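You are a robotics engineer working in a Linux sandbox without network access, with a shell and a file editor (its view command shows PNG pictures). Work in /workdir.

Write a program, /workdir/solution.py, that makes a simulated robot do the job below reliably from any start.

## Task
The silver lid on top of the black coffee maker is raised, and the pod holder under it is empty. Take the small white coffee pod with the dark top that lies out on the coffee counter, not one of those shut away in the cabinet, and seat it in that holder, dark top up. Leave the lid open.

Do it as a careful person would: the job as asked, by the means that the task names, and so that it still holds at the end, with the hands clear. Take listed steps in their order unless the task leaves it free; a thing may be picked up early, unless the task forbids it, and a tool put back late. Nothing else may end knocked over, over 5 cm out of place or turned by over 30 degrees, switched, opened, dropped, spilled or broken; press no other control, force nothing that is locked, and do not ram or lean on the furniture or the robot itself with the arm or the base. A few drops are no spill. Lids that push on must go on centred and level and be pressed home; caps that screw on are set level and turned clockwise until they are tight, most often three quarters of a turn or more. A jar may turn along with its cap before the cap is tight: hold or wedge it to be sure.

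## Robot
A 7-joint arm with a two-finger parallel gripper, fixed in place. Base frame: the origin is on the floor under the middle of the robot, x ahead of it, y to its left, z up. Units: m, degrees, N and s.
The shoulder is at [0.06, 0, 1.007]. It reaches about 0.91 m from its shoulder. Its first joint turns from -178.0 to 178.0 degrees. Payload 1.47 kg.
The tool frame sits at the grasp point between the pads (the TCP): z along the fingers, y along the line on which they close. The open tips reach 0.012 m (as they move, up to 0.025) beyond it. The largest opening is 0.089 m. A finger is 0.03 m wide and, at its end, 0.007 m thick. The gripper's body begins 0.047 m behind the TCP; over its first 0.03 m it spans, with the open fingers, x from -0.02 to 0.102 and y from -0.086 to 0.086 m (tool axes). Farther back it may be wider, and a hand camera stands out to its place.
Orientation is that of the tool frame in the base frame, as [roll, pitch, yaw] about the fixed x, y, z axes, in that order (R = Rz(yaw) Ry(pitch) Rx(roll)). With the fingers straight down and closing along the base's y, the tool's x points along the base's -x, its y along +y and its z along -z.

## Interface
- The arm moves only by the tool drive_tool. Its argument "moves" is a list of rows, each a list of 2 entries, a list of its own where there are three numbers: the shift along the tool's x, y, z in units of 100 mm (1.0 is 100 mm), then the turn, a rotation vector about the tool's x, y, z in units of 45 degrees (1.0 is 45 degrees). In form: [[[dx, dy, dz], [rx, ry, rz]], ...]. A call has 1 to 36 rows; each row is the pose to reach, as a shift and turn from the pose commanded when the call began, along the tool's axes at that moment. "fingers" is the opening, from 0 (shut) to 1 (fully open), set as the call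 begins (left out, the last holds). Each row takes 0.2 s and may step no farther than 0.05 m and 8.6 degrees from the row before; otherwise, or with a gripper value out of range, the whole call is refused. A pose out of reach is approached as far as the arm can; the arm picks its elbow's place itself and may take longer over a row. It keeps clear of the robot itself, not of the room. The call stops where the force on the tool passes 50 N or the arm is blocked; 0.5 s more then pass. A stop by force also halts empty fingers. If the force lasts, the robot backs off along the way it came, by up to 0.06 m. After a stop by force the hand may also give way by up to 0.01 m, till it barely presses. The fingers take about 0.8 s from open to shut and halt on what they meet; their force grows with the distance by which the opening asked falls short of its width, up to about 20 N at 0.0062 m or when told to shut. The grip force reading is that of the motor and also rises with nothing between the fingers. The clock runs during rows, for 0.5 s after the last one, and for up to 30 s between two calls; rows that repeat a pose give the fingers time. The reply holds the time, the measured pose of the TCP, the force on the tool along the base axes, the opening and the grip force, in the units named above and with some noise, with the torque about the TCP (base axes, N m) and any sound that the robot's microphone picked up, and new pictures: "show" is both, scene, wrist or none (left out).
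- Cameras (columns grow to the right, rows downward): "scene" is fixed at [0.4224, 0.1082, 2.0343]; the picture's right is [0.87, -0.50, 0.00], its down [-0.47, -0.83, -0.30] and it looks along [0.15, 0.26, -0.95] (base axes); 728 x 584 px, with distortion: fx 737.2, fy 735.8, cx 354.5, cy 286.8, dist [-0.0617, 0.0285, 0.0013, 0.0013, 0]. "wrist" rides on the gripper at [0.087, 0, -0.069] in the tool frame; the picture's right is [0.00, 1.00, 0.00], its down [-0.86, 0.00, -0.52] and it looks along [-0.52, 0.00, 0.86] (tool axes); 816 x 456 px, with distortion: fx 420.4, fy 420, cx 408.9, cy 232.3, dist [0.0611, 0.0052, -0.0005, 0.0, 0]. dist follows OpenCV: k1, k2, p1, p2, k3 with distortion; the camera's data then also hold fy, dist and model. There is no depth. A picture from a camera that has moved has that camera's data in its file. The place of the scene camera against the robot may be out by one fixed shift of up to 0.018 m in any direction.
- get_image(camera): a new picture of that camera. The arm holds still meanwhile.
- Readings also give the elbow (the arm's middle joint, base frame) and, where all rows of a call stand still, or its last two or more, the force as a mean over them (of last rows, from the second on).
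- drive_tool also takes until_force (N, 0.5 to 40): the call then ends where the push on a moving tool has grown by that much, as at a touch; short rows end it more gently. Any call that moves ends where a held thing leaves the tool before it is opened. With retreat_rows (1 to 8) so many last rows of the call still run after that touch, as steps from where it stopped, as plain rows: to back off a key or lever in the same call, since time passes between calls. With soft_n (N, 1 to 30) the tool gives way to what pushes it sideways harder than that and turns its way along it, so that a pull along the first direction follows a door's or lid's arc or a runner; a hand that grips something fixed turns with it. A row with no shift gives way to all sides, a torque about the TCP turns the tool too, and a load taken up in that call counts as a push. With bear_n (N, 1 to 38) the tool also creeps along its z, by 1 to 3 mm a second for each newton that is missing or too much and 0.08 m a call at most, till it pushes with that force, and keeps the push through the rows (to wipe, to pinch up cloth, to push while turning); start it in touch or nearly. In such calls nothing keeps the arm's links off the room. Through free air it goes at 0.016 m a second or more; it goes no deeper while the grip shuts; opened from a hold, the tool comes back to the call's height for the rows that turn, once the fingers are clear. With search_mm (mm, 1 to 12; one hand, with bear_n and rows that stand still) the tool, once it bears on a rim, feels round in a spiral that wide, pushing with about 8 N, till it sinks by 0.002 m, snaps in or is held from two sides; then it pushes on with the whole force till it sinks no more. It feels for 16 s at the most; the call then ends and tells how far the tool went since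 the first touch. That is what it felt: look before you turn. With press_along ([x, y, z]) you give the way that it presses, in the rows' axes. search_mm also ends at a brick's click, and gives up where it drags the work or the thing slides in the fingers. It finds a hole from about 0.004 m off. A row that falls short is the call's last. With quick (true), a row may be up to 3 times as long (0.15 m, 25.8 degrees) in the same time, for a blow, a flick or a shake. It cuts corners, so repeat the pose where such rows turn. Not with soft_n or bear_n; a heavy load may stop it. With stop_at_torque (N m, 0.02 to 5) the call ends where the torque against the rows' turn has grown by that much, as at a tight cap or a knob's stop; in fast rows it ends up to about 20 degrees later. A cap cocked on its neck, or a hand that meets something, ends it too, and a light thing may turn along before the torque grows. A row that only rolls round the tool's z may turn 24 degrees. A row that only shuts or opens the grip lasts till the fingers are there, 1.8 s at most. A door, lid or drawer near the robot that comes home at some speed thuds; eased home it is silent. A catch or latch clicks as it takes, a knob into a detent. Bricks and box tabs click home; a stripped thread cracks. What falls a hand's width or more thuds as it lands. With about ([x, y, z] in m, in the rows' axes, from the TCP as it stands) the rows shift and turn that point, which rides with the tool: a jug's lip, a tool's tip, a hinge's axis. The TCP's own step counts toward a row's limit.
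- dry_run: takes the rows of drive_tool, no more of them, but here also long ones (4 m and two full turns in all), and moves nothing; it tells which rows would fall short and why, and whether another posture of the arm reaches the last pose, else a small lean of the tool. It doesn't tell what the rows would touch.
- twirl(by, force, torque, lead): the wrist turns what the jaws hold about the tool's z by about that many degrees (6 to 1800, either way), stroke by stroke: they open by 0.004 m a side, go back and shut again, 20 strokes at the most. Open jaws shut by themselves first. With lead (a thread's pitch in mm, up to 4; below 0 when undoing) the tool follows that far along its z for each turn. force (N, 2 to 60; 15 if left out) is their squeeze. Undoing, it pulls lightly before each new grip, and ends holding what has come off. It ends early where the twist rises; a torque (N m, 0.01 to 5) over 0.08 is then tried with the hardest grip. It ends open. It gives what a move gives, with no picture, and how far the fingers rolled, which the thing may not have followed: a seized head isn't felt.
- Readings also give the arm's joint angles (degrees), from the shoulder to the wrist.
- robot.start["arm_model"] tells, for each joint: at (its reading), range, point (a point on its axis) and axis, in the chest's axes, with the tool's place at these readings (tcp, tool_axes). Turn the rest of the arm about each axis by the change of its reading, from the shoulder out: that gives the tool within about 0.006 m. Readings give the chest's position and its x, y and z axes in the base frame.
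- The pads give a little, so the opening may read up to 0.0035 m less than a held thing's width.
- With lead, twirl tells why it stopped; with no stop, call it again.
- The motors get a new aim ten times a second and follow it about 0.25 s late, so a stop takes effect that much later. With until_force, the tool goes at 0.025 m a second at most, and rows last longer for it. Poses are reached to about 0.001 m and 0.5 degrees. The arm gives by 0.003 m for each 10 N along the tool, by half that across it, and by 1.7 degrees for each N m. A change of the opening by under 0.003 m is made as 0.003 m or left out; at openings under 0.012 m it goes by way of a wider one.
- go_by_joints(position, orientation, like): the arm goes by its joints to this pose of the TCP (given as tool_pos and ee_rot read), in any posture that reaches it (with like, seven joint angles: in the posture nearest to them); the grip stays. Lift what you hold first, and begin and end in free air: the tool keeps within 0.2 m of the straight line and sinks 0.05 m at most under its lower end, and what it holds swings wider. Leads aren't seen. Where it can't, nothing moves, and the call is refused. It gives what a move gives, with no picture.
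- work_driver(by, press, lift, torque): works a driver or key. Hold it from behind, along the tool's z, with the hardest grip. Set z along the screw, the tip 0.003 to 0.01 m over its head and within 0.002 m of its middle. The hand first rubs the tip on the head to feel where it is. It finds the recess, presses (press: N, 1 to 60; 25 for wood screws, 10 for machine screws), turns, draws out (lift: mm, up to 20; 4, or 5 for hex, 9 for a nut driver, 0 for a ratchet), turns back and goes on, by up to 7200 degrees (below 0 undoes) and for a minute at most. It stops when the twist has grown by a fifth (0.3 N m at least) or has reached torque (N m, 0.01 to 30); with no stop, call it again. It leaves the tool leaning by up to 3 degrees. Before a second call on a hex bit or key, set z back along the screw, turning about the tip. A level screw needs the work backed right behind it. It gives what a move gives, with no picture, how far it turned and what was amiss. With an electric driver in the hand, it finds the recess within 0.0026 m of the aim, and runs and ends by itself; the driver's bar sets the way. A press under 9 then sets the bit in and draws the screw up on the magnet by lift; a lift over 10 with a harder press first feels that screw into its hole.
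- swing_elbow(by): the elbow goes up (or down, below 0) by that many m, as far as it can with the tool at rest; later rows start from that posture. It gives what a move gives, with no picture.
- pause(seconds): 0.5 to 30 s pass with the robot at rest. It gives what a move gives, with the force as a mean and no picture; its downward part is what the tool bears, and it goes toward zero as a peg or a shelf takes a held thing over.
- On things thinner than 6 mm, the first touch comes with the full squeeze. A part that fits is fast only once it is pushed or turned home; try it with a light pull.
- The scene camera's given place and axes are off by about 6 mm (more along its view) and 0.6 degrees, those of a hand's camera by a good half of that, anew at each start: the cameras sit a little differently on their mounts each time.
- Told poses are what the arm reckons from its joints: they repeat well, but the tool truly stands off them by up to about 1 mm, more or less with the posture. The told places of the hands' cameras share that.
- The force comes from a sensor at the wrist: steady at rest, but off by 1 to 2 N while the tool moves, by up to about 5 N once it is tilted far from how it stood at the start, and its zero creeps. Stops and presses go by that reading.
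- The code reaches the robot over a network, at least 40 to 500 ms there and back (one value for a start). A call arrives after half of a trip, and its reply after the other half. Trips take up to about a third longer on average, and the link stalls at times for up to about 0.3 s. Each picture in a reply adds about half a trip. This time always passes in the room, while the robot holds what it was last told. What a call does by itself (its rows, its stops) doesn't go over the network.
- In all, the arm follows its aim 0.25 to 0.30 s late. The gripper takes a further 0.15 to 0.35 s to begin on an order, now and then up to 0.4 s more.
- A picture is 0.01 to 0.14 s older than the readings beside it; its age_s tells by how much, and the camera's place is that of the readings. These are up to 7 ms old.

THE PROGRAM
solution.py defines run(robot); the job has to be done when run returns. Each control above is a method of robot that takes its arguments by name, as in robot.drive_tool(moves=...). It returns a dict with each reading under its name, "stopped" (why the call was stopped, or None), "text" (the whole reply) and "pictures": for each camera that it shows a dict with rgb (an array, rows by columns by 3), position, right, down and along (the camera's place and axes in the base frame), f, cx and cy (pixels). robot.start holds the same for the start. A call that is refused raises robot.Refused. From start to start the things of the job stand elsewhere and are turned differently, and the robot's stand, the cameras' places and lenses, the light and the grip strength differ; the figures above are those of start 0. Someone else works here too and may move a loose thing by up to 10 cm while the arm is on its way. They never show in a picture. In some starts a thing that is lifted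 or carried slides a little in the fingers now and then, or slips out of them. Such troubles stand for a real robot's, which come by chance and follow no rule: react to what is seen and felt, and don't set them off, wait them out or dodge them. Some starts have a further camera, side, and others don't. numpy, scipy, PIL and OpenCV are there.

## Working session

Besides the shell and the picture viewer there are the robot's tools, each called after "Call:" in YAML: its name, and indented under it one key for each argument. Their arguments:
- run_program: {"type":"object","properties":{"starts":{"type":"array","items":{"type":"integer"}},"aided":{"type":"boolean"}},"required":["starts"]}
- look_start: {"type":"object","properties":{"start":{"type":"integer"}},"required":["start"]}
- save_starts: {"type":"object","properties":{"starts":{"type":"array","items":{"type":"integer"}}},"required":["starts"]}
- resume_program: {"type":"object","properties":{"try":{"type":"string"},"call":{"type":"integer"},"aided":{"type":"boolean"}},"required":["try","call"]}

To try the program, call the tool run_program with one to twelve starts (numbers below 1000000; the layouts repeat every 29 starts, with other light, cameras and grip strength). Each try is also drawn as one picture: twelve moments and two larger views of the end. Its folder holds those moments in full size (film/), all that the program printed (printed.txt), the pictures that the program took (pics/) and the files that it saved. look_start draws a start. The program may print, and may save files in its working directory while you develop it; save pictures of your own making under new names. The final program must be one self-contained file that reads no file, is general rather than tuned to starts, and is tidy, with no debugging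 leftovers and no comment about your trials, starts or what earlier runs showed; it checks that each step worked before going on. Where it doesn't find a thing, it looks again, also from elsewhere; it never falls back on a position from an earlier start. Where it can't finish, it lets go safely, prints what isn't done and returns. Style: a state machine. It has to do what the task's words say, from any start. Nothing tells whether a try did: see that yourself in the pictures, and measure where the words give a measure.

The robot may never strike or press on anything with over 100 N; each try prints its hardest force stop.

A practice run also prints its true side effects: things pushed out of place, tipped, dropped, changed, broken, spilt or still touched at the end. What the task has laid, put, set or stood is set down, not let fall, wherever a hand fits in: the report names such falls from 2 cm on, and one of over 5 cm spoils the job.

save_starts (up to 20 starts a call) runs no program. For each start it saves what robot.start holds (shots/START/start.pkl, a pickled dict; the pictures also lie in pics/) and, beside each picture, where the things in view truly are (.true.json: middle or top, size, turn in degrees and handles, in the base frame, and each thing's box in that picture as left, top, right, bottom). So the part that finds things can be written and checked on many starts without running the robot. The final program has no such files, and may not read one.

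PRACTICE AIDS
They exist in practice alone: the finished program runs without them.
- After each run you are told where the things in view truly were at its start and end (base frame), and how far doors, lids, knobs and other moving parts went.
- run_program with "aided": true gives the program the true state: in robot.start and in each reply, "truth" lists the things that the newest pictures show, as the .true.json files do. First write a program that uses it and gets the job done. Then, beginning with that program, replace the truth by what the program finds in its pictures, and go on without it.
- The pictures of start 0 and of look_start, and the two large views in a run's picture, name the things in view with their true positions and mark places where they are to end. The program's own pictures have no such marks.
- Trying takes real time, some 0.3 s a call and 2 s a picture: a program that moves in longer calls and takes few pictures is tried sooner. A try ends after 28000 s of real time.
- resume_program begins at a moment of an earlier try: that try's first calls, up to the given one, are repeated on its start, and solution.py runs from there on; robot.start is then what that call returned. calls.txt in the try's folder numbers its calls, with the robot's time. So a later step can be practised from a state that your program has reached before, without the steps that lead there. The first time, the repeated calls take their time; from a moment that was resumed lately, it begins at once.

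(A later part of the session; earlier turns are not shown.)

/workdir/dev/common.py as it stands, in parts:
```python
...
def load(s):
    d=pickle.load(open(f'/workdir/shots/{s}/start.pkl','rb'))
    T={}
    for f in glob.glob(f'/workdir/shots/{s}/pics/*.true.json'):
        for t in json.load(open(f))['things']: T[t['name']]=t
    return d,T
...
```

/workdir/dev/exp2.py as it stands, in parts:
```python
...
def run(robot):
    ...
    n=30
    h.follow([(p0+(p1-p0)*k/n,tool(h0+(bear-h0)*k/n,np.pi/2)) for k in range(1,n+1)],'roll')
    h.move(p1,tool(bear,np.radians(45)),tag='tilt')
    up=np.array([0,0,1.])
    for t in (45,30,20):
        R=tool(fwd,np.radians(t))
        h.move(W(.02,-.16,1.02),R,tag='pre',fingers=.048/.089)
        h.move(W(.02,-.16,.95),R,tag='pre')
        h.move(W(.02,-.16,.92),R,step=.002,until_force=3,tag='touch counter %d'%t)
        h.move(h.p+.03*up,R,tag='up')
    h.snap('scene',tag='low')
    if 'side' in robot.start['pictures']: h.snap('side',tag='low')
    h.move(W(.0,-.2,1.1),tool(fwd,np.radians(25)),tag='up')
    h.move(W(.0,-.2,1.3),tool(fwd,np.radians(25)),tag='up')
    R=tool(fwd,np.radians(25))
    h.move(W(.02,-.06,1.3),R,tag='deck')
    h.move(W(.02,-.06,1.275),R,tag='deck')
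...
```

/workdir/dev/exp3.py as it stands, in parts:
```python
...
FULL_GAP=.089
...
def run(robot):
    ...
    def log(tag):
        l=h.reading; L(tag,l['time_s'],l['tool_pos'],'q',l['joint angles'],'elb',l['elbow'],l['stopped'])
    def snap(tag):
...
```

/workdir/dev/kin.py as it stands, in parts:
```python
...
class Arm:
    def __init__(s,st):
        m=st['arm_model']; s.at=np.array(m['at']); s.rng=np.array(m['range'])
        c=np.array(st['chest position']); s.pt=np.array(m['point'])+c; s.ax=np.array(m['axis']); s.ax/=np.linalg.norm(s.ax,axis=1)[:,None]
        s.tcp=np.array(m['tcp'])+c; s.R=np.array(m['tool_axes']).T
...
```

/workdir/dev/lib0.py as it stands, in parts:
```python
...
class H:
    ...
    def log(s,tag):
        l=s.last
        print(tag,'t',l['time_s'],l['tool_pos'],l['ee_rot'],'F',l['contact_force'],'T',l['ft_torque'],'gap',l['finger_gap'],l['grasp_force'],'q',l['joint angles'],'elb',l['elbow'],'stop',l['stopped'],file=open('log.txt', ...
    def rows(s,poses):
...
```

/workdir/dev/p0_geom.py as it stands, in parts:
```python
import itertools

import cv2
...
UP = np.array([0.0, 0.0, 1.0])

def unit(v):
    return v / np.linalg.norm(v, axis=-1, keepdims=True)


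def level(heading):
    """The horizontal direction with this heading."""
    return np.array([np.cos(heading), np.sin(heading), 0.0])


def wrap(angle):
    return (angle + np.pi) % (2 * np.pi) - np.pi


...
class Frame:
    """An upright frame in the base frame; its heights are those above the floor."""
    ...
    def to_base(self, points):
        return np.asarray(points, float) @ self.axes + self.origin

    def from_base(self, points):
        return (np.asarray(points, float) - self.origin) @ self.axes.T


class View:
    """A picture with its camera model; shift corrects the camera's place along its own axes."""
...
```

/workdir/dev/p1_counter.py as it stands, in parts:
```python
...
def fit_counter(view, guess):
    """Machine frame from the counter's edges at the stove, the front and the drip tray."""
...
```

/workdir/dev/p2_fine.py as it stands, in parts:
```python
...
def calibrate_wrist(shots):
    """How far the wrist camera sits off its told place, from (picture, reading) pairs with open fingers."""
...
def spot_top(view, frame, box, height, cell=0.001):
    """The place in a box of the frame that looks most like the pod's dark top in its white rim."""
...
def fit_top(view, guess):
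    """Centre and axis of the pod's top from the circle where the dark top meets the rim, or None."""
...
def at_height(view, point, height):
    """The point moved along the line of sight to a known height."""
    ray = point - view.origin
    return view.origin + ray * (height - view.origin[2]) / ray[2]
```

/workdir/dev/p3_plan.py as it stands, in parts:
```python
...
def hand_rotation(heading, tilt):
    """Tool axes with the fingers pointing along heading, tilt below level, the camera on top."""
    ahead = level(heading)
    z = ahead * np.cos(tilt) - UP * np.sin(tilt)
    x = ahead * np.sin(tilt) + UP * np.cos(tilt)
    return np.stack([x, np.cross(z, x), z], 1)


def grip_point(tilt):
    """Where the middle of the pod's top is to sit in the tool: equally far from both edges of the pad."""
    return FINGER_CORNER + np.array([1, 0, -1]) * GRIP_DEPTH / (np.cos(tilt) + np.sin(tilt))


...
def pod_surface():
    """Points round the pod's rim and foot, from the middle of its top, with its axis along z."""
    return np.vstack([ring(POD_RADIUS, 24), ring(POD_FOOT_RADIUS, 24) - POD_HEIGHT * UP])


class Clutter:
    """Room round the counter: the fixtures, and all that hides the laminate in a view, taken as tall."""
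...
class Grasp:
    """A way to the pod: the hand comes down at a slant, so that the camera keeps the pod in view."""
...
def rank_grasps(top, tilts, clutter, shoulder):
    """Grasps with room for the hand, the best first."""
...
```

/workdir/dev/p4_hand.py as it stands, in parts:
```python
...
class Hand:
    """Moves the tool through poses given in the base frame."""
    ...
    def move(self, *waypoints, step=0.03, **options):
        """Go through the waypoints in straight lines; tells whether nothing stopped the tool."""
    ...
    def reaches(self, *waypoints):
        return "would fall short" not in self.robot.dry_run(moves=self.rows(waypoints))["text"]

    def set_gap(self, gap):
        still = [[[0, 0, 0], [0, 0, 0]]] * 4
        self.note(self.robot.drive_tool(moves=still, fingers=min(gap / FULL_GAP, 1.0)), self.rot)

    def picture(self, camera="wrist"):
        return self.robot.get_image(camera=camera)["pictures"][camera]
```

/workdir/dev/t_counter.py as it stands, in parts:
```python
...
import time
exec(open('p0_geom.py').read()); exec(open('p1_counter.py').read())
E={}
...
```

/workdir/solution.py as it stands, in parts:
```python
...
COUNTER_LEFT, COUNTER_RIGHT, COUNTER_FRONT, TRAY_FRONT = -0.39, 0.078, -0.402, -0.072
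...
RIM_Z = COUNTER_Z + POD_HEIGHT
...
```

View /workdir/pics/t.png

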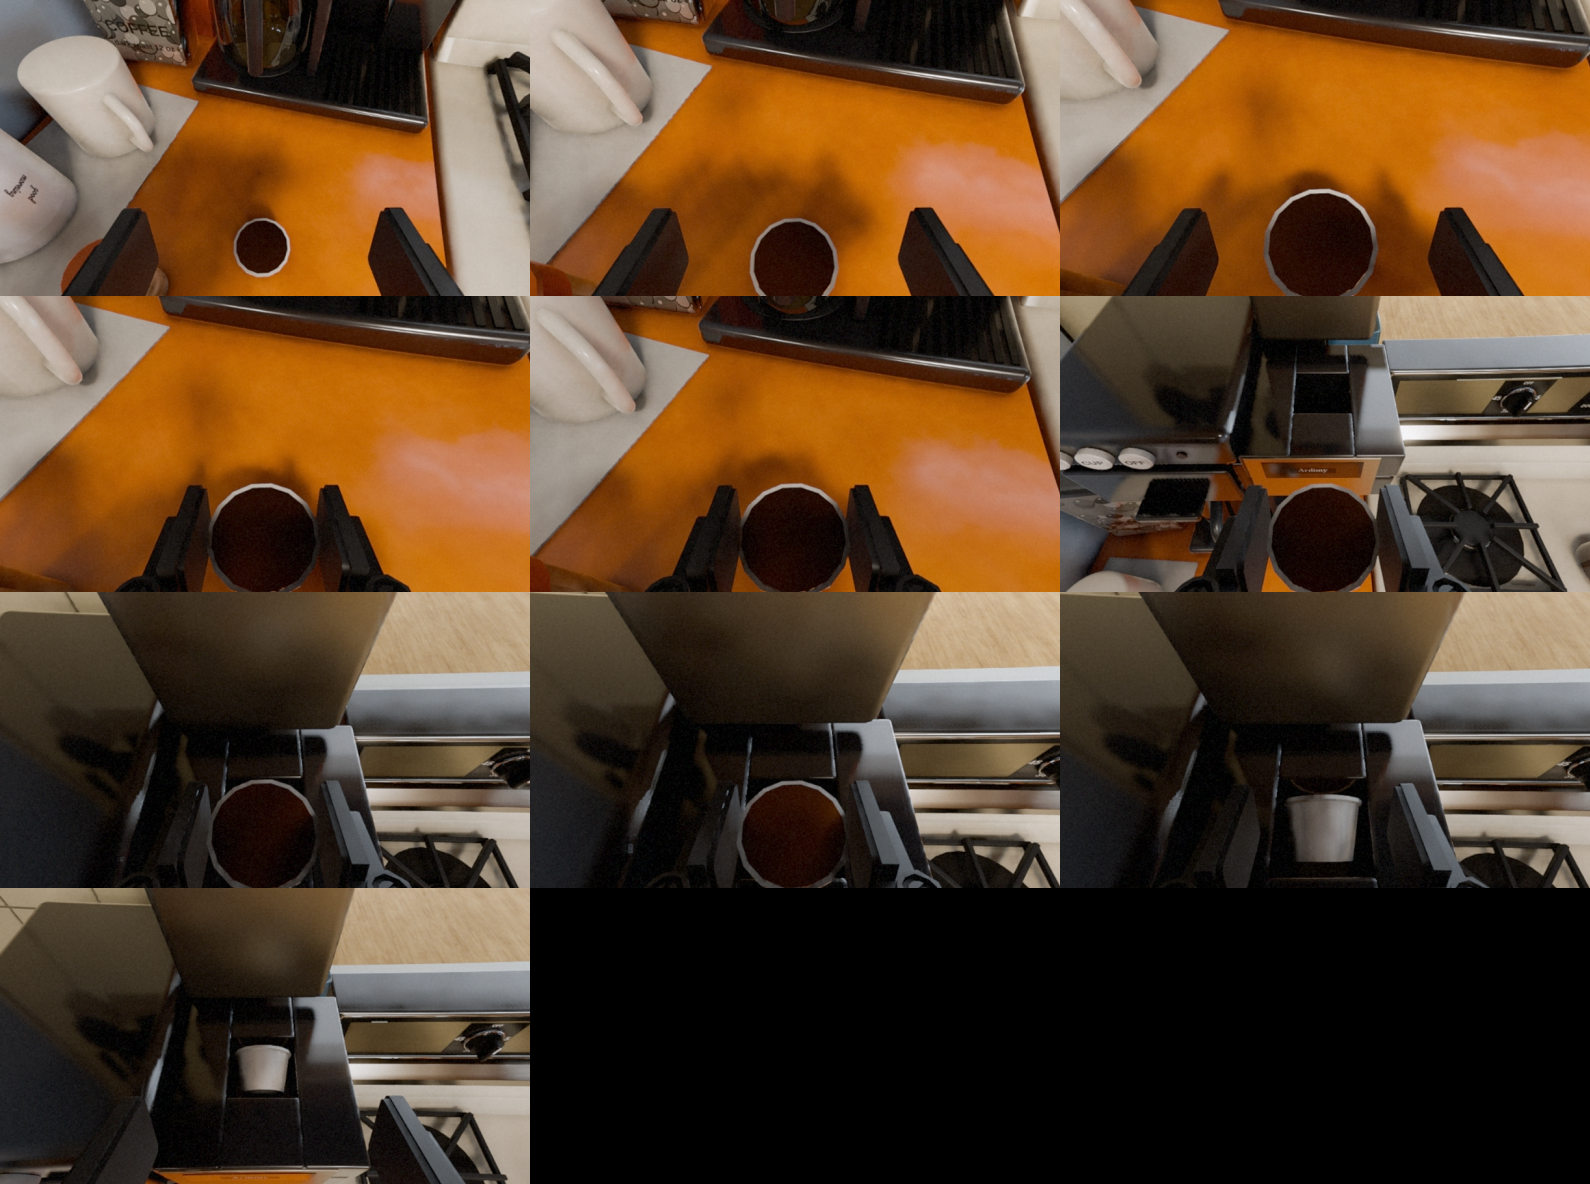

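```bash
cd /workdir/dev && cat > p5_job.py <<'EOF'


class State(enum.Enum):
    FIND_COUNTER = enum.auto()
    TURN_HAND = enum.auto()
    FIND_HOLDER = enum.auto()
    FIND_POD = enum.auto()
    APPROACH = enum.auto()
    GRIP = enum.auto()
    CARRY = enum.auto()
    INSERT = enum.auto()
    VERIFY = enum.auto()
    PUT_BACK = enum.auto()
    BACK_OFF = enum.auto()
    GIVE_UP = enum.auto()
    DONE = enum.auto()


# Places of the hand in the machine's frame.
HOME = (-0.04, -0.33, 1.30)
BEFORE_HOLDER = (0.0, -0.20, 1.32)
NEAR_HOLDER = (0.0, -0.07, 1.29)
HOLDER_VIEWS = ((0.0, -0.19, 1.33), (0.03, -0.15, 1.34), (-0.03, -0.22, 1.36))
COUNTER_VIEWS = (((0.11, -0.40, 1.14), 45, 33), ((-0.08, -0.36, 1.20), 0, 50),  # with heading and tilt
                 ((0.10, -0.28, 1.18), 75, 45), ((0.05, -0.33, 1.22), -20, 55))
POD_AREA = (COUNTER_LEFT, 0.16, -0.42, -0.07)
LOOK_TILT = np.radians(22)
TOUCH = 3.0
MAX_VISITS = 8


class Job:
    """The state machine; the method named after a state carries it out and returns the next state."""

    def __init__(self, robot):
        self.robot, self.hand = robot, Hand(robot)
        first_joint = robot.start["arm_model"]["joints"][0]["point"]
        self.shoulder = np.add(robot.start["chest position"], first_joint)
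        self.finger_shots = [(robot.start["pictures"]["wrist"], robot.start)]
        self.shift = np.zeros(3)
        self.visits = collections.Counter()
        self.frame = self.holder_picture = self.holder_tilt = self.grasp = self.held = None
        self.trouble = "nothing was begun"

    def run(self):
        state = State.FIND_COUNTER
        while state is not State.DONE:
            self.visits[state] += 1
            if self.visits[state] > MAX_VISITS and state is not State.BACK_OFF:
                state = State.GIVE_UP
            try:
                state = getattr(self, state.name.lower())()
            except self.robot.Refused as refusal:
                self.trouble = f"a call was refused ({refusal})"
                state = State.DONE if state is State.GIVE_UP else State.GIVE_UP

    def fail(self, trouble, state):
        self.trouble = trouble
        return state

    def turn_of(self, state, options):
        """Another of the options at each visit of a state."""
        return options[(self.visits[state] - 1) % len(options)]

    def pose(self, place, heading=0.0, tilt=LOOK_TILT):
        return self.frame.to_base(place), hand_rotation(self.frame.inward + heading, tilt)

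    def look(self, calibrate=False):
        """A new wrist view; with the fingers fully open over the counter it also calibrates the camera."""
        picture = self.hand.picture()
        if calibrate:
            self.finger_shots = self.finger_shots[-3:] + [(picture, self.hand.reading)]
            shift, quality = calibrate_wrist(self.finger_shots)
            if quality > 0.25:
                self.shift = shift
        return View(picture, self.shift)

    def fit_holder(self, picture, span):
        """Centre the frame on the holder, if the picture shows it."""
        frame, _, quality = fit_holder([View(picture, self.shift)], self.frame, span)
        if quality > 0.7:
            self.frame = Frame(*frame.origin[:2], self.frame.yaw + wrap(frame.yaw - self.frame.yaw) / 3)
        return quality > 0.7

    def top_near(self, view, point, radius):
        """Centre and axis of the pod's top about a point, or None."""
        x, y, z = self.frame.from_base(point)
        spot, score = spot_top(view, self.frame, (x - radius, x + radius, y - radius, y + radius), z)
        top = fit_top(view, spot) if score > 0.1 else None
        return top if top and np.linalg.norm(top[0] - point) < radius + 0.012 else None

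    def holding(self):
        return self.hand.gap > GRIP_GAP + 0.002 and self.hand.reading["grasp_force"] > 3

    def pod_in_hand(self):
        """Centre and axis of the held pod's top in tool axes, or None."""
        hand = self.hand
        top = self.top_near(self.look(), hand.pos + hand.rot @ self.held[0], 0.01)
        return top and (hand.rot.T @ (top[0] - hand.pos), hand.rot.T @ top[1])

    def find_counter(self):
        pictures = self.robot.start["pictures"]
        if self.visits[State.FIND_COUNTER] > 1:
            self.hand.move((self.hand.pos, self.hand.rot))
            pictures = {camera: self.hand.picture(camera) for camera in pictures}
        self.frame = find_counter([View(picture) for camera, picture in pictures.items() if camera != "wrist"])
        return State.TURN_HAND if self.frame else self.fail("the coffee counter was not found", State.FIND_COUNTER)

    def turn_hand(self):
        """Roll the hand round so that its camera is on top when it points at the machine."""
        hand, home = self.hand, self.frame.to_base(HOME)
        bearing = np.arctan2(*(home - self.shoulder)[1::-1])
        heading = np.arctan2(hand.rot[1, 0], hand.rot[0, 0])
        roll = (bearing - heading) % (2 * np.pi) - 2 * np.pi * (hand.reading["joint angles"][6] < 0)
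        path = [(hand.pos + share * (home - hand.pos), hand_rotation(heading + share * roll, np.pi / 2))
                for share in np.linspace(0, 1, 7)[1:]]
        if not hand.move(*path, (home, hand_rotation(bearing, np.radians(50))), fingers=1.0):
            return self.fail("the hand could not be turned to the machine", State.GIVE_UP)
        frame, quality = fit_counter(self.look(calibrate=True), self.frame)
        if quality > 0.45:
            self.frame = frame
        return State.FIND_HOLDER

    def find_holder(self):
        hand = self.hand
        hand.move(self.pose(self.turn_of(State.FIND_HOLDER, HOLDER_VIEWS)))
        if not self.fit_holder(hand.picture(), 0.036):
            return self.fail("the pod holder was not found", State.FIND_HOLDER)
        hand.move(self.pose(NEAR_HOLDER))
        self.holder_picture = hand.picture()
        if not self.fit_holder(self.holder_picture, 0.006):
            return self.fail("the pod holder was not found from near by", State.FIND_HOLDER)
        self.holder_tilt = self.steepest_tilt()
        hand.move(self.pose(BEFORE_HOLDER))
        return State.FIND_POD if self.holder_tilt else self.fail("the pod holder is out of reach", State.GIVE_UP)

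    def steepest_tilt(self):
        """The steepest tilt of the hand at which the arm reaches the holder with some length to spare."""
        for tilt in np.radians([34, 31, 28, 25, 22, 19, 16, 13]):
            rot = hand_rotation(self.frame.inward, tilt)
            seat = self.frame.to_base([0, 0.012, DECK_Z + GRIP_DEPTH]) - rot @ grip_point(tilt)
            if self.hand.reaches((seat + HOVER * UP, rot), (seat, rot)):
                return tilt
        return None

    def find_pod(self):
        hand = self.hand
        for place, heading, tilt in COUNTER_VIEWS:
            hand.move(self.pose(place, *np.radians([heading, tilt])), fingers=1.0)
            view = self.look(calibrate=True)
            spot, score = spot_top(view, self.frame, POD_AREA, RIM_Z)
            top = fit_top(view, spot) if score > 0.5 else None
            if not top:
                self.trouble = "the pod was not found on the counter"
                continue
            top = at_height(view, top[0], RIM_Z)
            clutter = Clutter(view, self.frame, top + pod_surface())
            tilts = np.arange(max(self.holder_tilt, MIN_TILT), MIN_TILT - 0.001, -np.radians(3))
            for self.grasp in rank_grasps(top, tilts, clutter, self.shoulder)[:25]:
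                if hand.reaches(*map(self.grasp.pose, (Grasp.HIGH, Grasp.LOW, 0.0))):
                    return State.APPROACH
            self.trouble = "the hand has no way to the pod"
        return State.GIVE_UP

    def approach(self):
        """Come down on the pod in stages, looking at each whether it is still there."""
        hand, grasp = self.hand, self.grasp
        for height, leeway, options in ((Grasp.HIGH, 0.012, {}),
                                        (Grasp.LOW, 0.006, {"step": 0.02, "fingers": APPROACH_GAP / FULL_GAP}),
                                        (0.0, 0.005, {"step": 0.005, "until_force": TOUCH})):
            if not hand.move(grasp.pose(height), **options):
                return self.fail("the hand did not get to the pod", State.BACK_OFF)
            view = self.look(calibrate=height == Grasp.HIGH)
            top = self.top_near(view, grasp.top, leeway)
            top = top and at_height(view, top[0], RIM_Z)
            if top is None or np.linalg.norm(top - grasp.top) > leeway:
                return self.fail("the pod was moved", State.BACK_OFF)
            grasp.top = top
        return State.GRIP

    def grip(self):
        hand, grasp = self.hand, self.grasp
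        hand.move(grasp.pose(), until_force=TOUCH)
        hand.set_gap(GRIP_GAP)
        self.held = grip_point(grasp.tilt), grasp.rot.T @ UP
        return State.CARRY if self.holding() else self.fail("the fingers missed the pod", State.BACK_OFF)

    def carry(self):
        hand, grasp = self.hand, self.grasp
        for waypoints, step in (([grasp.pose(Grasp.LOW)], 0.01),
                                ([grasp.pose(Grasp.HIGH), self.pose(BEFORE_HOLDER, tilt=grasp.tilt)], 0.025)):
            arrived = hand.move(*waypoints, step=step)
            if not self.holding():
                return self.fail("the pod slipped out of the fingers", State.BACK_OFF)
            held = self.pod_in_hand()
            if not (arrived and held):
                return self.fail("the pod could not be carried to the holder", State.PUT_BACK)
            self.held = held
        self.fit_holder(self.holder_picture, 0.006)
        return State.INSERT

    def insert(self):
        """Lower the pod into the holder till the fingertips are on the deck, and only then let go."""
        hand = self.hand
        centre, axis = self.held
        tilt = min(np.arctan2(-axis[2], axis[0]), self.holder_tilt)
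        rot = hand_rotation(self.frame.inward, tilt)
        seat = self.frame.origin - rot @ centre
        seat[2] = DECK_Z + 0.001 - (rot @ FINGER_CORNER)[2]
        hover = seat + HOVER * UP
        arrived = hand.move((hover + 0.015 * UP - 0.04 * level(self.frame.inward), rot), (hover, rot), step=0.015)
        held = self.pod_in_hand()
        if held:
            seat[:2] = (self.frame.origin - rot @ held[0])[:2]
            arrived = hand.move((seat + HOVER * UP, rot))
        if arrived and held:
            hand.move((seat, rot), step=0.003, until_force=TOUCH)
            held = self.pod_in_hand()
            if held and np.linalg.norm(hand.pos - seat) < 0.003:
                hand.set_gap(RELEASE_GAP)
                hand.move((hover, rot), step=0.01)
                return State.VERIFY
        hand.move((hover + 0.015 * UP, rot), self.pose(BEFORE_HOLDER, tilt=tilt), step=0.015)
        return self.fail("the pod did not go into the holder", State.PUT_BACK if self.holding() else State.BACK_OFF)

    def verify(self):
        hand = self.hand
        hand.move(self.pose(NEAR_HOLDER))
        top = self.top_near(self.look(), self.frame.to_base([0, 0, SEATED_Z]), 0.006)
        hand.move(self.pose(BEFORE_HOLDER), self.pose(HOME))
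        if top and top[1][2] > np.cos(np.radians(6)):
            print("The pod is seated in the holder, dark top up.")
            return State.DONE
        return self.fail("the pod is not seen to sit level in the holder", State.GIVE_UP)

    def put_back(self):
        """Set the pod down where it was taken from."""
        hand, grasp = self.hand, self.grasp
        if hand.pos[2] > grasp.pose(Grasp.HIGH)[0][2]:
            hand.move(grasp.pose(Grasp.HIGH))
        hand.move(grasp.pose(Grasp.LOW), step=0.02)
        hand.move(grasp.pose(), step=0.003, until_force=TOUCH)
        return State.BACK_OFF

    def back_off(self):
        """Open the fingers and leave the counter the way the hand came."""
        hand, grasp = self.hand, self.grasp
        hand.set_gap(APPROACH_GAP)
        way_out = [grasp.pose(height) for height in (Grasp.LOW, Grasp.HIGH)]
        hand.move(*[pose for pose in way_out if pose[0][2] > hand.pos[2]], step=0.02)
        return State.FIND_POD

    def give_up(self):
        print(f"Not done: the pod is not seated in the holder, because {self.trouble}.")
        if self.holding():
            self.put_back()
            self.back_off()
        return State.DONE


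def run(robot):
    Job(robot).run()
EOF
python3 - <<'EOF'
import pickle
d=pickle.load(open('/workdir/shots/0/start.pkl','rb'))
print(d.keys()); print(d['arm_model'])
EOF
```

```text
dict_keys(['stopped', 'text', 'time_s', 'tool_pos', 'ee_rot', 'contact_force', 'ft_torque', 'finger_gap', 'grasp_force', 'joint angles', 'elbow', 'chest position', 'chest axes', 'pictures', 'arm_model'])
{'at': [-80.23, -46.35, 32.06, 98.08, 26.58, 120.79, 137.42], 'range': [[-175.0, 175.0], [-116.0, 118.0], [-175.0, 175.0], [-3.0, 181.0], [-175.0, 175.0], [-95.0, 178.0], [-175.0, 175.0]], 'point': [[0.06, 0.0, 0.0], [0.06, 0.0, 0.0], [0.024, 0.2089, 0.2022], [0.0567, 0.1834, 0.2344], [0.271, 0.0336, 0.4688], [0.271, 0.0336, 0.4688], [0.3269, -0.0176, 0.3716]], 'axis': [[0.0, 0.0, 1.0], [0.9855, 0.1697, 0.0], [-0.1228, 0.7131, 0.6902], [0.7731, 0.5048, -0.3841], [0.6334, -0.5818, 0.5102], [0.6761, 0.7368, 0.0008], [-0.0009, 0.002, -1.0]], 'slides': [False, False, False, False, False, False, False], 'tcp': [0.3268, -0.0173, 0.2218], 'tool_axes': [[-1.0, -0.0006, 0.0009], [-0.0006, 1.0, 0.002], [-0.0009, 0.002, -1.0]]}
```

```bash
cd /workdir/dev && wc -l p5_job.py && python3 - <<'EOF'
import re
s=open('p5_job.py').read()
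s=s.replace('robot.start["arm_model"]["joints"][0]["point"]','robot.start["arm_model"]["point"][0]')
s=s.replace('TOUCH = 3.0\n','MIN_TILT = np.radians(16)\nHOVER = 0.026\nSEATED_Z = 1.233\nTOUCH = 3.0\n')
open('p5_job.py','w').write(s)
s=open('p0_geom.py').read()
if 'import enum' not in s:
    s=s.replace('import itertools\n','import collections\nimport enum\nimport itertools\n').replace('1.0])\n\ndef unit','1.0])\n\n\ndef unit')
open('p0_geom.py','w').write(s)
EOF
cat > wrapper.py <<'EOF'


# ---- practice-only logging ----
import pickle, time
def L(*a): print(*a, file=open('log.txt', 'a'))
def _r(v, n=4):
    if isinstance(v, Frame): return ('F', np.round(v.origin[:2], 4).tolist(), round(np.degrees(v.yaw), 1))
    if isinstance(v, (tuple, list)): return tuple(_r(x) for x in v)
    if isinstance(v, np.ndarray): return np.round(v, n).tolist()
    if isinstance(v, float): return round(float(v), n)
    return v
def _wrap(name):
    f = globals()[name]
    def g(*a, **k):
        t = time.process_time(); r = f(*a, **k); L('     ', name, _r(r), '%.1fs' % (time.process_time() - t)); return r
    globals()[name] = g
for _n in _LOGGED: _wrap(_n)
class _Proxy:
    def __init__(s, robot): s.r = robot; s.start = robot.start; s.Refused = robot.Refused; s.n = 0; s.calls = 0; s.last = robot.start; s.state = ''
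    def __getattr__(s, name):
        def call(**k):
            r = getattr(s.r, name)(**k); s.calls += 1
            if name == 'get_image':
                q = dict(r); q['reading'] = {a: b for a, b in s.last.items() if a != 'pictures'}
                pickle.dump(q, open('snap_%02d_%s_%s.pkl' % (s.n, k['camera'], s.state), 'wb'))
                L('  ', s.calls, 'snap', s.n, k['camera'], [(t['centre'], t['tilt']) for t in r.get('truth', []) if t['name'] == 'coffee pod']); s.n += 1
            elif name == 'dry_run': L('  ', s.calls, 'dry', r['text'][:110].replace('\n', ' '))
            else:
                s.last = r
                L('  ', s.calls, 't', r['time_s'], r['tool_pos'], r['ee_rot'], 'F', r['contact_force'], 'gap', r['finger_gap'], r['grasp_force'],
                  'q', [round(x) for x in r['joint angles']], 'elb', np.round(r['elbow'], 2).tolist(), r['stopped'] or '',
                  *[f'{a}={b}' for a, b in r.items() if 'sound' in a or 'heard' in a])
            return r
        return call
def run(robot):
    proxy = _Proxy(robot); job = Job(proxy); seq = []
    def logged(name):
        f = getattr(job, name)
        def g():
            proxy.state = name; L(name.upper()); before = job.trouble; job.trouble = '.'
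            if name == 'give_up': job.trouble = before
            r = f(); seq.append(name + ('' if job.trouble == '.' else '[%s]' % job.trouble))
            if job.trouble != '.': L('   trouble:', job.trouble)
            else: job.trouble = before
            if name == 'find_pod' and job.grasp: L('   grasp', round(np.degrees(wrap(job.grasp.heading - job.frame.inward))), round(np.degrees(job.grasp.tilt)), 'holder tilt', round(np.degrees(job.holder_tilt)), _r(job.frame.from_base(job.grasp.top)))
            if name in ('carry', 'insert'): L('   held', _r(job.held), _r(job.frame))
            return r
        setattr(job, name, g)
    for st in State:
        if st is not State.DONE: logged(st.name.lower())
    job.run()
    L('SEQ', seq)
    print([s for s in seq if '[' in s])
EOF
cat > build.sh <<'EOF'
#!/bin/bash
cd /workdir/dev
cat p0_geom.py p1_counter.py p2_fine.py p3_plan.py p4_hand.py p5_job.py > ../solution.py
if [ "$1" != final ]; then
  echo "_LOGGED=['find_counter','fit_holder','calibrate_wrist','spot_top','fit_top']" >> ../solution.py
  cat wrapper.py >> ../solution.py
fi
python3 -m py_compile ../solution.py && rm -rf ../__pycache__
EOF
chmod +x build.sh && ./build.sh && python3 -m pyflakes ../solution.py 2>&1 | head
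```

```text
262 p5_job.py
python3.13: No module named pyflakes
```

Call:
run_program:
  starts: [0,1]
  aided: true

```text
start 0: the program ran to its end; ended at 54 s after 34 calls; force stops 0; side effects: none; picture: runs/007_start0/film.png
truly, at the start (base frame, m): coffee pod middle [0.472, 0.158, 0.926], turned -158.0 degrees; pod holder top [0.652, 0.365, 1.2], turned -45.0 degrees; toothpick jar middle [0.311, 0.269, 0.953], turned -45.0 degrees; oven light switch middle [0.436, -0.021, 0.828], slid to -0.0 (shut 0.0, open 0.014); front left burner knob middle [0.486, -0.073, 0.838], turned to 0.0 degrees (shut 0.0, open 200.0); front left burner grate middle [0.656, -0.006, 0.932], turned -45.0 degrees
truly, at the end (base frame, m): coffee pod middle [0.651, 0.364, 1.216], turned -173.0 degrees; pod holder top [0.652, 0.365, 1.2], turned -45.0 degrees; coffee stop key middle [0.496, 0.411, 1.239], slid to -0.0 (shut 0.0, open 0.003); cup key middle [0.475, 0.432, 1.239], slid to -0.0 (shut 0.0, open 0.003); pot key middle [0.454, 0.454, 1.239], slid to -0.0 (shut 0.0, open 0.003); filter drawer middle [0.531, 0.457, 1.177], slid to 0.0 (shut 0.0, open 0.125); toothpick jar middle [0.311, 0.269, 0.953], turned -45.0 degrees; pod lid middle [0.691, 0.412, 1.323], turned to 85.0 degrees (shut 0.0, open 85.0); tall mug middle [0.226, 0.38, 0.974], turned -107.0 degrees
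truly, parts that move: oven light switch slides from 0 (shut) to 14 (open) mm: -0 at the start, -0 to -0 on the way, -0 at the end; front left burner knob turns from 0 (shut) to 200 (open) degrees: 0 at the start, 0 to 0 on the way, 0 at the end; coffee stop key slides from 0 (shut) to 3 (open) mm: -0 at the start, -0 to -0 on the way, -0 at the end; cup key slides from 0 (shut) to 3 (open) mm: -0 at the start, -0 to -0 on the way, -0 at the end; pot key slides from 0 (shut) to 3 (open) mm: -0 at the start, -0 to -0 on the way, -0 at the end; filter drawer slides from 0 (shut) to 125 (open) mm: 0 at the start, 0 to 0 on the way, 0 at the end; pod lid turns from 0 (shut) to 85 (open) degrees: 85 at the start, 85 to 85 on the way, 85 at the end; oven timer dial turns from 0 (shut) to 270 (open) degrees: 0 at the start, 0 to 0 on the way, 0 at the end
The pod is seated in the holder, dark top up.
[]

start 1: the program ran to its end; ended at 6 s after 1 calls; force stops 0; side effects: none; picture: runs/007_start1/film.png
truly, at the start (base frame, m): coffee pod middle [0.17, 0.562, 0.926], turned -39.0 degrees; pod holder top [0.253, 0.819, 1.2], turned 0.0 degrees
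truly, at the end (base frame, m): coffee pod middle [0.17, 0.562, 0.926], turned -39.0 degrees; pod holder top [0.253, 0.819, 1.2], turned 0.0 degrees; coffee stop key middle [0.11, 0.742, 1.239], slid to -0.0 (shut 0.0, open 0.003); cup key middle [0.08, 0.742, 1.239], slid to -0.0 (shut 0.0, open 0.003); pot key middle [0.05, 0.742, 1.239], slid to -0.0 (shut 0.0, open 0.003); toothpick jar middle [0.08, 0.51, 0.953], turned 0.0 degrees; filter drawer middle [0.102, 0.798, 1.177], slid to 0.0 (shut 0.0, open 0.125); house rules magnet middle [-0.141, 0.55, 1.455], turned 90.0 degrees
truly, parts that move: coffee stop key slides from 0 (shut) to 3 (open) mm: -0 at the start, -0 to -0 on the way, -0 at the end; cup key slides from 0 (shut) to 3 (open) mm: -0 at the start, -0 to -0 on the way, -0 at the end; pot key slides from 0 (shut) to 3 (open) mm: -0 at the start, -0 to -0 on the way, -0 at the end; filter drawer slides from 0 (shut) to 125 (open) mm: 0 at the start, 0 to 0 on the way, 0 at the end
Not done: the pod is not seated in the holder, because the hand could not be turned to the machine.
['turn_hand[the hand could not be turned to the machine]', 'give_up[the hand could not be turned to the machine]']
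```

```bash
cd /workdir/runs && cut -c1-230 007_start0/log.txt; cut -c1-250 007_start1/log.txt; cut -c1-200 006_start1/log.txt | head -3; cd ../dev; python3 -c "
from common import *
for s in range(29):
    d,T=load(s); print(s,d['tool_pos'],d['ee_rot'],[round(q) for q in d['joint angles']])"
```

```text
FIND_COUNTER
      find_counter ('F', [0.6529, 0.3462], np.float64(-44.9)) 0.7s
TURN_HAND
   1 t 8.6 [0.3915, 0.1402, 1.2998] [180.0, -0.1, 23.0] F [-0.1, -0.4, 0.0] gap 0.0888 0.1 q [-26, -6, 42, 63, 5, 121, -4] elb [0.08, 0.03, 1.3] 
   2 t 10.7 [0.3924, 0.1405, 1.2999] [179.7, -40.0, 23.2] F [0.3, -0.2, -0.3] gap 0.0888 0.1 q [-15, -46, 17, 113, 27, 74, -21] elb [-0.1, 0.06, 1.25] 
   3 snap 0 wrist [([0.472, 0.158, 0.926], 0)]
      calibrate_wrist ([0.0007, 0.0042, -0.0011], 0.685) 0.2s
FIND_HOLDER
   4 t 13.1 [0.5176, 0.2316, 1.3313] [179.9, -68.0, 45.5] F [0.2, -0.1, 0.0] gap 0.0888 0.0 q [3, -26, 13, 114, 55, 39, -55] elb [-0.02, 0.01, 1.29] 
   5 snap 1 wrist [([0.472, 0.158, 0.926], 0)]
      fit_holder (('F', [0.6494, 0.3652], np.float64(-44.9)), 1.235, 1.0886) 0.1s
   6 t 15.1 [0.5989, 0.3156, 1.2899] [179.9, -68.1, 45.5] F [-0.1, 0.0, 0.3] gap 0.0888 0.1 q [5, -6, 23, 103, 50, 23, -53] elb [0.07, 0.02, 1.3] 
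   7 snap 2 wrist [([0.472, 0.158, 0.926], 0)]
      fit_holder (('F', [0.6512, 0.3658], np.float64(-43.8)), 1.235, 1.0006) 0.0s
   8 dry every row is in reach
   9 t 17.2 [0.5122, 0.223, 1.3191] [-179.9, -68.1, 45.2] F [0.1, -0.2, 0.1] gap 0.0888 0.2 q [2, -28, 13, 117, 58, 39, -58] elb [-0.03, 0.01, 1.29] 
FIND_POD
   10 t 19.9 [0.4487, 0.0026, 1.1397] [180.0, -57.2, 90.6] F [0.1, -0.3, 0.2] gap 0.0888 0.0 q [5, -7, -32, 109, 47, 104, -116] elb [0.07, -0.03, 1.3] 
   11 snap 3 wrist [([0.472, 0.158, 0.926], 0)]
      calibrate_wrist ([0.0006, 0.0043, -0.0011], 0.5615) 0.3s
      spot_top ([0.4694, 0.1575, 0.943], 1.0) 0.1s
      fit_top ([0.4707, 0.1636, 0.9332], [0.0052, -0.0027, 1.0]) 0.0s
   12 dry every row is in reach
   grasp 13 34 holder tilt 34 [0.016, -0.2751, 0.943]
APPROACH
   13 t 22.7 [0.4434, 0.1141, 1.1153] [179.9, -56.0, 58.8] F [0.2, -0.2, 0.4] gap 0.0888 0.0 q [2, -38, -5, 144, 56, 57, -87] elb [-0.08, -0.01, 1.27] 
   14 snap 4 wrist [([0.472, 0.158, 0.926], 0)]
      calibrate_wrist ([0.0007, 0.0044, -0.0011], 0.601) 0.4s
      spot_top ([0.4694, 0.1588, 0.943], 1.0) 0.0s
      fit_top ([0.4715, 0.1608, 0.9338], [-0.0147, -0.0377, 0.9992]) 0.0s
   15 t 25.2 [0.4603, 0.1422, 1.0001] [-180.0, -56.0, 58.7] F [0.2, -0.4, 0.2] gap 0.0699 0.0 q [9, -27, -4, 152, 74, 42, -107] elb [-0.02, -0.02, 1.29] 
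   16 snap 5 wrist [([0.472, 0.158, 0.926], 0)]
      spot_top ([0.4711, 0.1582, 0.943], 0.9991) 0.0s
      fit_top ([0.471, 0.1587, 0.9406], [0.0, -0.0111, 0.9999]) 0.0s
   17 t 28.2 [0.4669, 0.1527, 0.956] [179.9, -56.0, 58.7] F [0.3, -0.4, 0.0] gap 0.0699 0.0 q [11, -19, -4, 152, 84, 40, -118] elb [0.01, -0.01, 1.3] 
   18 snap 6 wrist [([0.472, 0.158, 0.926], 0)]
      spot_top ([0.4707, 0.1583, 0.943], 0.7231) 0.0s
      fit_top ([0.4709, 0.1585, 0.9418], [0.0096, 0.0067, 0.9999]) 0.0s
GRIP
   19 t 29.4 [0.4683, 0.1529, 0.9548] [179.9, -56.0, 58.7] F [0.1, -0.3, 0.0] gap 0.0699 0.0 q [11, -19, -4, 152, 84, 40, -119] elb [0.02, -0.01, 1.3] 
   20 t 32.3 [0.4682, 0.1529, 0.9549] [179.9, -56.0, 58.7] F [0.0, -0.5, 0.3] gap 0.0475 19.1 q [11, -19, -4, 152, 84, 40, -119] elb [0.02, -0.01, 1.3] 
CARRY
   21 t 34.0 [0.4602, 0.1414, 1.0] [179.9, -55.9, 58.7] F [0.2, -0.1, -0.2] gap 0.0475 19.3 q [9, -27, -4, 152, 74, 42, -107] elb [-0.02, -0.02, 1.29] 
   22 snap 7 wrist [([0.464, 0.147, 0.972], 0)]
      spot_top ([0.4637, 0.1471, 0.9877], 0.4781) 0.0s
      fit_top ([0.4638, 0.1476, 0.9873], [0.0193, 0.0052, 0.9998]) 0.0s
   23 t 38.0 [0.512, 0.2233, 1.3206] [-179.8, -55.9, 45.3] F [0.0, -0.4, -0.4] gap 0.0475 18.8 q [-3, -24, 15, 106, 42, 52, -44] elb [-0.01, 0.02, 1.29] 
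   24 snap 8 wrist [([0.517, 0.228, 1.292], 0)]
      spot_top ([0.5176, 0.2278, 1.3079], 0.5349) 0.0s
      fit_top ([0.517, 0.2287, 1.3078], [0.0438, -0.0173, 0.9989]) 0.0s
      fit_holder (('F', [0.6509, 0.3658], np.float64(-45.5)), 1.235, 1.0175) 0.0s
   held ([-0.0065, -0.0002, 0.0133], [0.8382, 0.043, -0.5437]) ('F', [0.6509, 0.3658], np.float64(-44.8))
INSERT
   25 t 41.8 [0.6462, 0.3598, 1.2879] [-179.6, -57.0, 44.8] F [0.0, -0.3, 0.1] gap 0.0475 19.7 q [3, 11, 30, 80, 14, 35, -23] elb [0.16, 0.03, 1.29] 
   26 snap 9 wrist [([0.651, 0.364, 1.26], 1)]
      spot_top ([0.6514, 0.3654, 1.2752], 0.3251) 0.0s
      fit_top ([0.651, 0.3653, 1.2751], [0.0238, -0.0335, 0.9992]) 0.0s
   27 t 43.0 [0.6448, 0.3605, 1.288] [-179.7, -57.0, 44.9] F [0.2, -0.4, -0.4] gap 0.0475 19.2 q [3, 11, 30, 81, 14, 35, -23] elb [0.16, 0.03, 1.29] 
   28 t 45.5 [0.6464, 0.36, 1.2619] [-179.7, -57.0, 44.9] F [0.0, -0.3, -0.1] gap 0.0475 19.4 q [2, 10, 30, 86, 16, 31, -26] elb [0.15, 0.03, 1.29] 
   29 snap 10 wrist [([0.652, 0.364, 1.234], 1)]
      spot_top ([0.6516, 0.3656, 1.2492], 0.5083) 0.0s
      fit_top ([0.6513, 0.3655, 1.2491], [0.0209, -0.0151, 0.9997]) 0.0s
   30 t 47.7 [0.6464, 0.3599, 1.2624] [-179.7, -57.0, 44.9] F [0.0, -0.3, -0.1] gap 0.0564 0.1 q [2, 10, 30, 86, 16, 31, -26] elb [0.15, 0.03, 1.29] 
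   31 t 49.1 [0.646, 0.3599, 1.2874] [-179.7, -56.9, 44.9] F [0.1, -0.4, -0.1] gap 0.0564 0.0 q [3, 11, 29, 80, 14, 35, -23] elb [0.16, 0.03, 1.29] 
   held ([-0.0065, -0.0002, 0.0133], [0.8382, 0.043, -0.5437]) ('F', [0.6509, 0.3658], np.float64(-44.8))
VERIFY
   32 t 50.4 [0.6009, 0.3166, 1.2899] [-179.9, -68.1, 45.4] F [0.1, -0.5, 0.1] gap 0.0564 0.0 q [-2, -6, 29, 102, 52, 24, -53] elb [0.07, 0.03, 1.3] 
   33 snap 11 wrist [([0.651, 0.364, 1.216], 0)]
      spot_top ([0.6494, 0.3644, 1.233], 0.8407) 0.0s
      fit_top ([0.6508, 0.3657, 1.2306], [0.0063, -0.0093, 0.9999]) 0.0s
   34 t 53.5 [0.3899, 0.1599, 1.2997] [179.9, -68.0, 45.3] F [-0.1, -0.3, -0.1] gap 0.0564 0.0 q [-4, -55, 6, 135, 58, 54, -58] elb [-0.15, 0.02, 1.22] 
SEQ ['find_counter', 'turn_hand', 'find_holder', 'find_pod', 'approach', 'grip', 'carry', 'insert', 'verify']
FIND_COUNTER
      find_counter ('F', [0.2745, 0.8025], np.float64(-0.3)) 0.8s
TURN_HAND
   1 t 5.6 [0.2444, 0.4137, 1.2892] [179.9, -0.2, 86.0] F [-0.1, 0.1, 0.0] gap 0.0887 0.0 q [62, 25, 11, 23, -6, 132, -18] elb [0.13, 0.16, 1.25] 
   trouble: the hand could not be turned to the machine
GIVE_UP
   trouble: the hand could not be turned to the machine
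SEQ ['find_counter', 'turn_hand[the hand could not be turned to the machine]', 'give_up[the hand could not be turned to the machine]']
home 5.8 [0.2448, 0.4138, 1.2882] q [59.3, 22.8, 15.7, 28.2, -7.9, 129.3, -17.0] elb [0.129, 0.1451, 1.257] None
hole 9.6 [0.2738, 0.6113, 1.3301] q [49.2, 0.1, 17.7, 90.1, 44.2, 31.1, -48.5] elb [0.0808, 0.0492, 1.3] None
hole 10.9 [0.2732, 0.6832, 1.3207] q [54.3, 14.4, 18.9, 76.0, 31.0, 27.9, -38.7] elb [0.1169, 0.108, 1.279] None
0 [0.3266, -0.0173, 1.2288] [179.9, -0.1, 180.0] [-80, -46, 32, 98, 27, 121, 137]
1 [0.3169, 0.0727, 1.2299] [-179.9, 0.0, -179.9] [53, -34, -19, 100, -12, 112, -148]
2 [0.3268, -0.0053, 1.2293] [180.0, -0.2, -180.0] [-80, -47, 32, 98, 27, 122, 138]
3 [0.3266, -0.0085, 1.2294] [180.0, 0.0, 180.0] [59, -40, -29, 99, -20, 116, -153]
4 [0.3133, 0.0849, 1.2297] [180.0, 0.0, 180.0] [55, -34, -19, 100, -11, 112, -146]
5 [0.3268, -0.0186, 1.2296] [179.9, 0.1, -179.8] [-80, -46, 32, 98, 27, 121, 137]
6 [0.3242, 0.0374, 1.2292] [-180.0, 0.0, -180.0] [49, -35, -21, 100, -13, 112, -154]
7 [0.3264, -0.004, 1.2293] [180.0, -0.1, -179.9] [-88, -51, 33, 97, 31, 125, 133]
8 [0.3026, 0.111, 1.2294] [-180.0, 0.0, -180.0] [59, -34, -18, 100, -11, 112, -140]
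9 [0.3251, -0.0315, 1.2299] [-180.0, 0.0, -180.0] [59, -42, -30, 99, -22, 117, -155]
10 [0.3271, -0.0011, 1.2296] [180.0, 0.0, 180.0] [-80, -48, 32, 98, 28, 122, 139]
11 [0.3275, 0.0079, 1.2295] [-179.9, 0.1, 179.9] [-87, -52, 33, 97, 32, 126, 134]
12 [0.3271, -0.0126, 1.2295] [180.0, 0.0, 180.0] [-89, -51, 33, 97, 30, 125, 132]
13 [0.3275, 0.0054, 1.2301] [-180.0, 0.1, -180.0] [59, -39, -28, 99, -19, 115, -152]
14 [0.3264, -0.0205, 1.2296] [179.9, 0.0, -179.8] [-80, -46, 32, 98, 26, 121, 137]
15 [0.3277, -0.0031, 1.2296] [179.7, 0.0, -179.8] [-88, -51, 33, 97, 31, 125, 133]
16 [0.3264, 0.0186, 1.2293] [180.0, 0.0, -180.0] [44, -35, -21, 100, -12, 112, -158]
17 [0.4301, 0.0521, 1.2296] [180.0, 0.0, -180.0] [76, -21, -48, 85, -17, 109, -156]
18 [0.3262, 0.0015, 1.2298] [179.9, 0.0, -180.0] [59, -40, -28, 99, -19, 116, -152]
19 [0.3094, 0.0954, 1.2295] [-180.0, 0.0, 180.0] [63, -35, -22, 100, -13, 113, -140]
20 [0.3265, -0.0113, 1.23] [-179.8, -0.1, 179.8] [-89, -51, 33, 97, 30, 125, 132]
21 [0.3271, -0.0026, 1.2295] [-179.9, 0.0, 179.9] [-88, -51, 33, 97, 31, 125, 133]
22 [0.3265, 0.0145, 1.2295] [-180.0, 0.0, -179.9] [44, -35, -21, 100, -13, 112, -159]
23 [0.3272, -0.0063, 1.2295] [-179.9, 0.0, -180.0] [59, -40, -28, 99, -20, 116, -153]
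24 [0.3269, -0.0076, 1.2297] [179.9, 0.1, 179.9] [52, -38, -26, 100, -18, 114, -156]
25 [0.3092, 0.0965, 1.2295] [180.0, 0.0, -180.0] [56, -34, -18, 100, -11, 112, -143]
26 [0.3096, 0.0945, 1.2294] [180.0, 0.1, 179.9] [62, -35, -21, 100, -13, 112, -141]
27 [0.3268, -0.0203, 1.2289] [179.9, -0.1, -179.9] [-89, -50, 33, 97, 30, 124, 131]
28 [0.3273, -0.0004, 1.2292] [-180.0, 0.0, -179.9] [-88, -52, 33, 97, 31, 125, 133]
```

View /workdir/runs/007_start0/film.png

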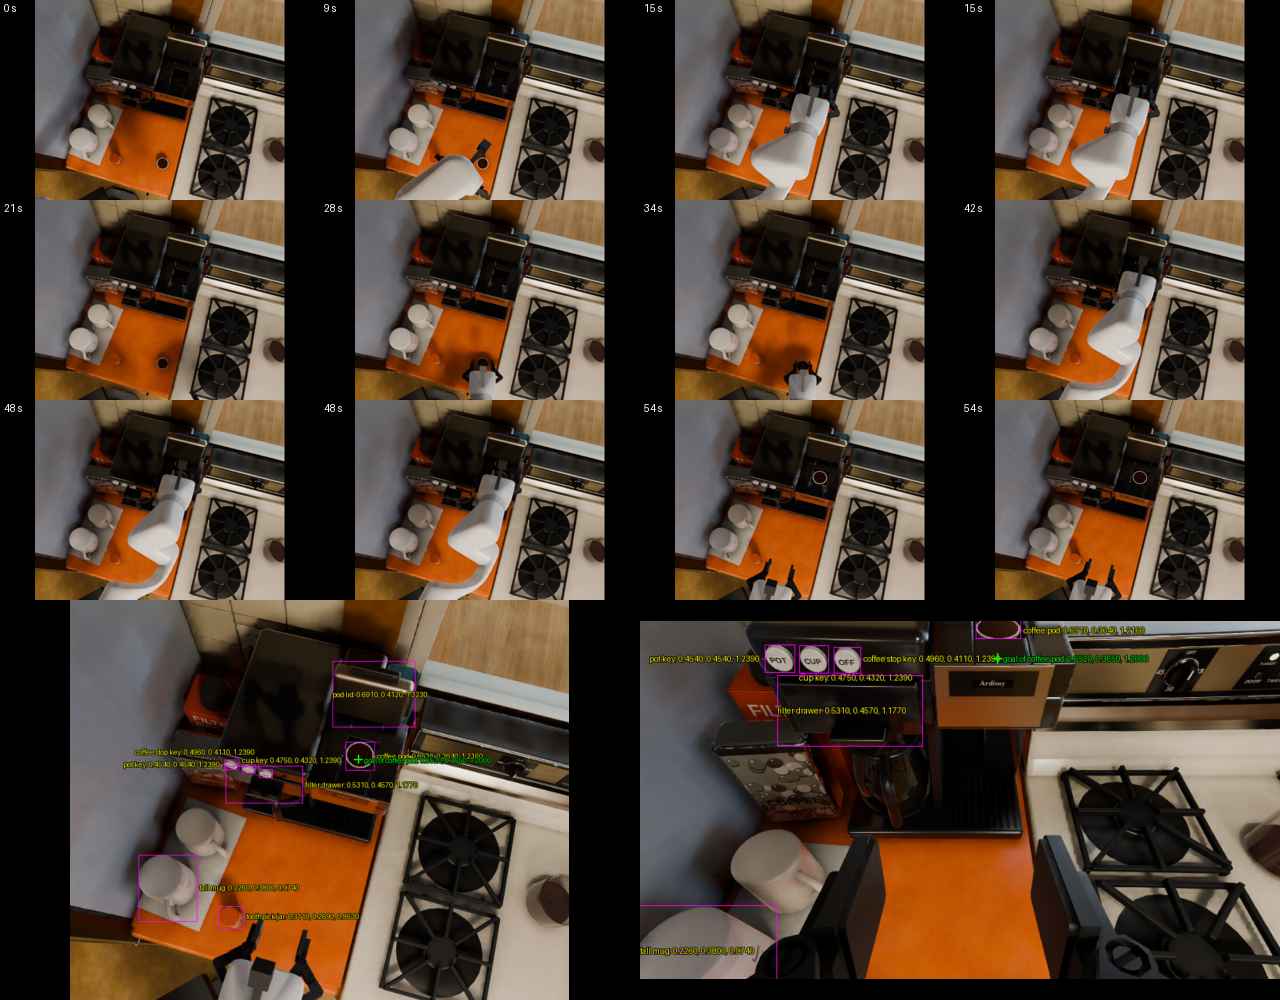

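```bash
cd /workdir/dev && python3 - <<'EOF'
s=open('p5_job.py').read()
s=s.replace("""        path = [(hand.pos + share * (home - hand.pos), hand_rotation(heading + share * roll, np.pi / 2))
""","""        near = self.shoulder + 0.33 * level(bearing) + 0.27 * UP
        path = [(hand.pos + share * (near - hand.pos), hand_rotation(heading + share * roll, np.pi / 2))
""")
open('p5_job.py','w').write(s)
EOF
./build.sh
cat > summ.py <<'EOF'
import sys,glob,re,os
for d in sorted(glob.glob(f'/workdir/runs/{sys.argv[1]}_start*'),key=lambda p:int(p.split('start')[-1])):
    if not os.path.exists(d+'/log.txt'): continue
    t=open(d+'/log.txt').read()
    print(d.split('/')[-1],re.findall(r'grasp .*',t),[l.strip()[:20]+'..'+l[l.rfind(']')+1:][:110] for l in t.splitlines() if 'stopped' in l or 'ended' in l], re.findall(r'trouble: (.*)',t))
EOF
```

```text
(no output)
```

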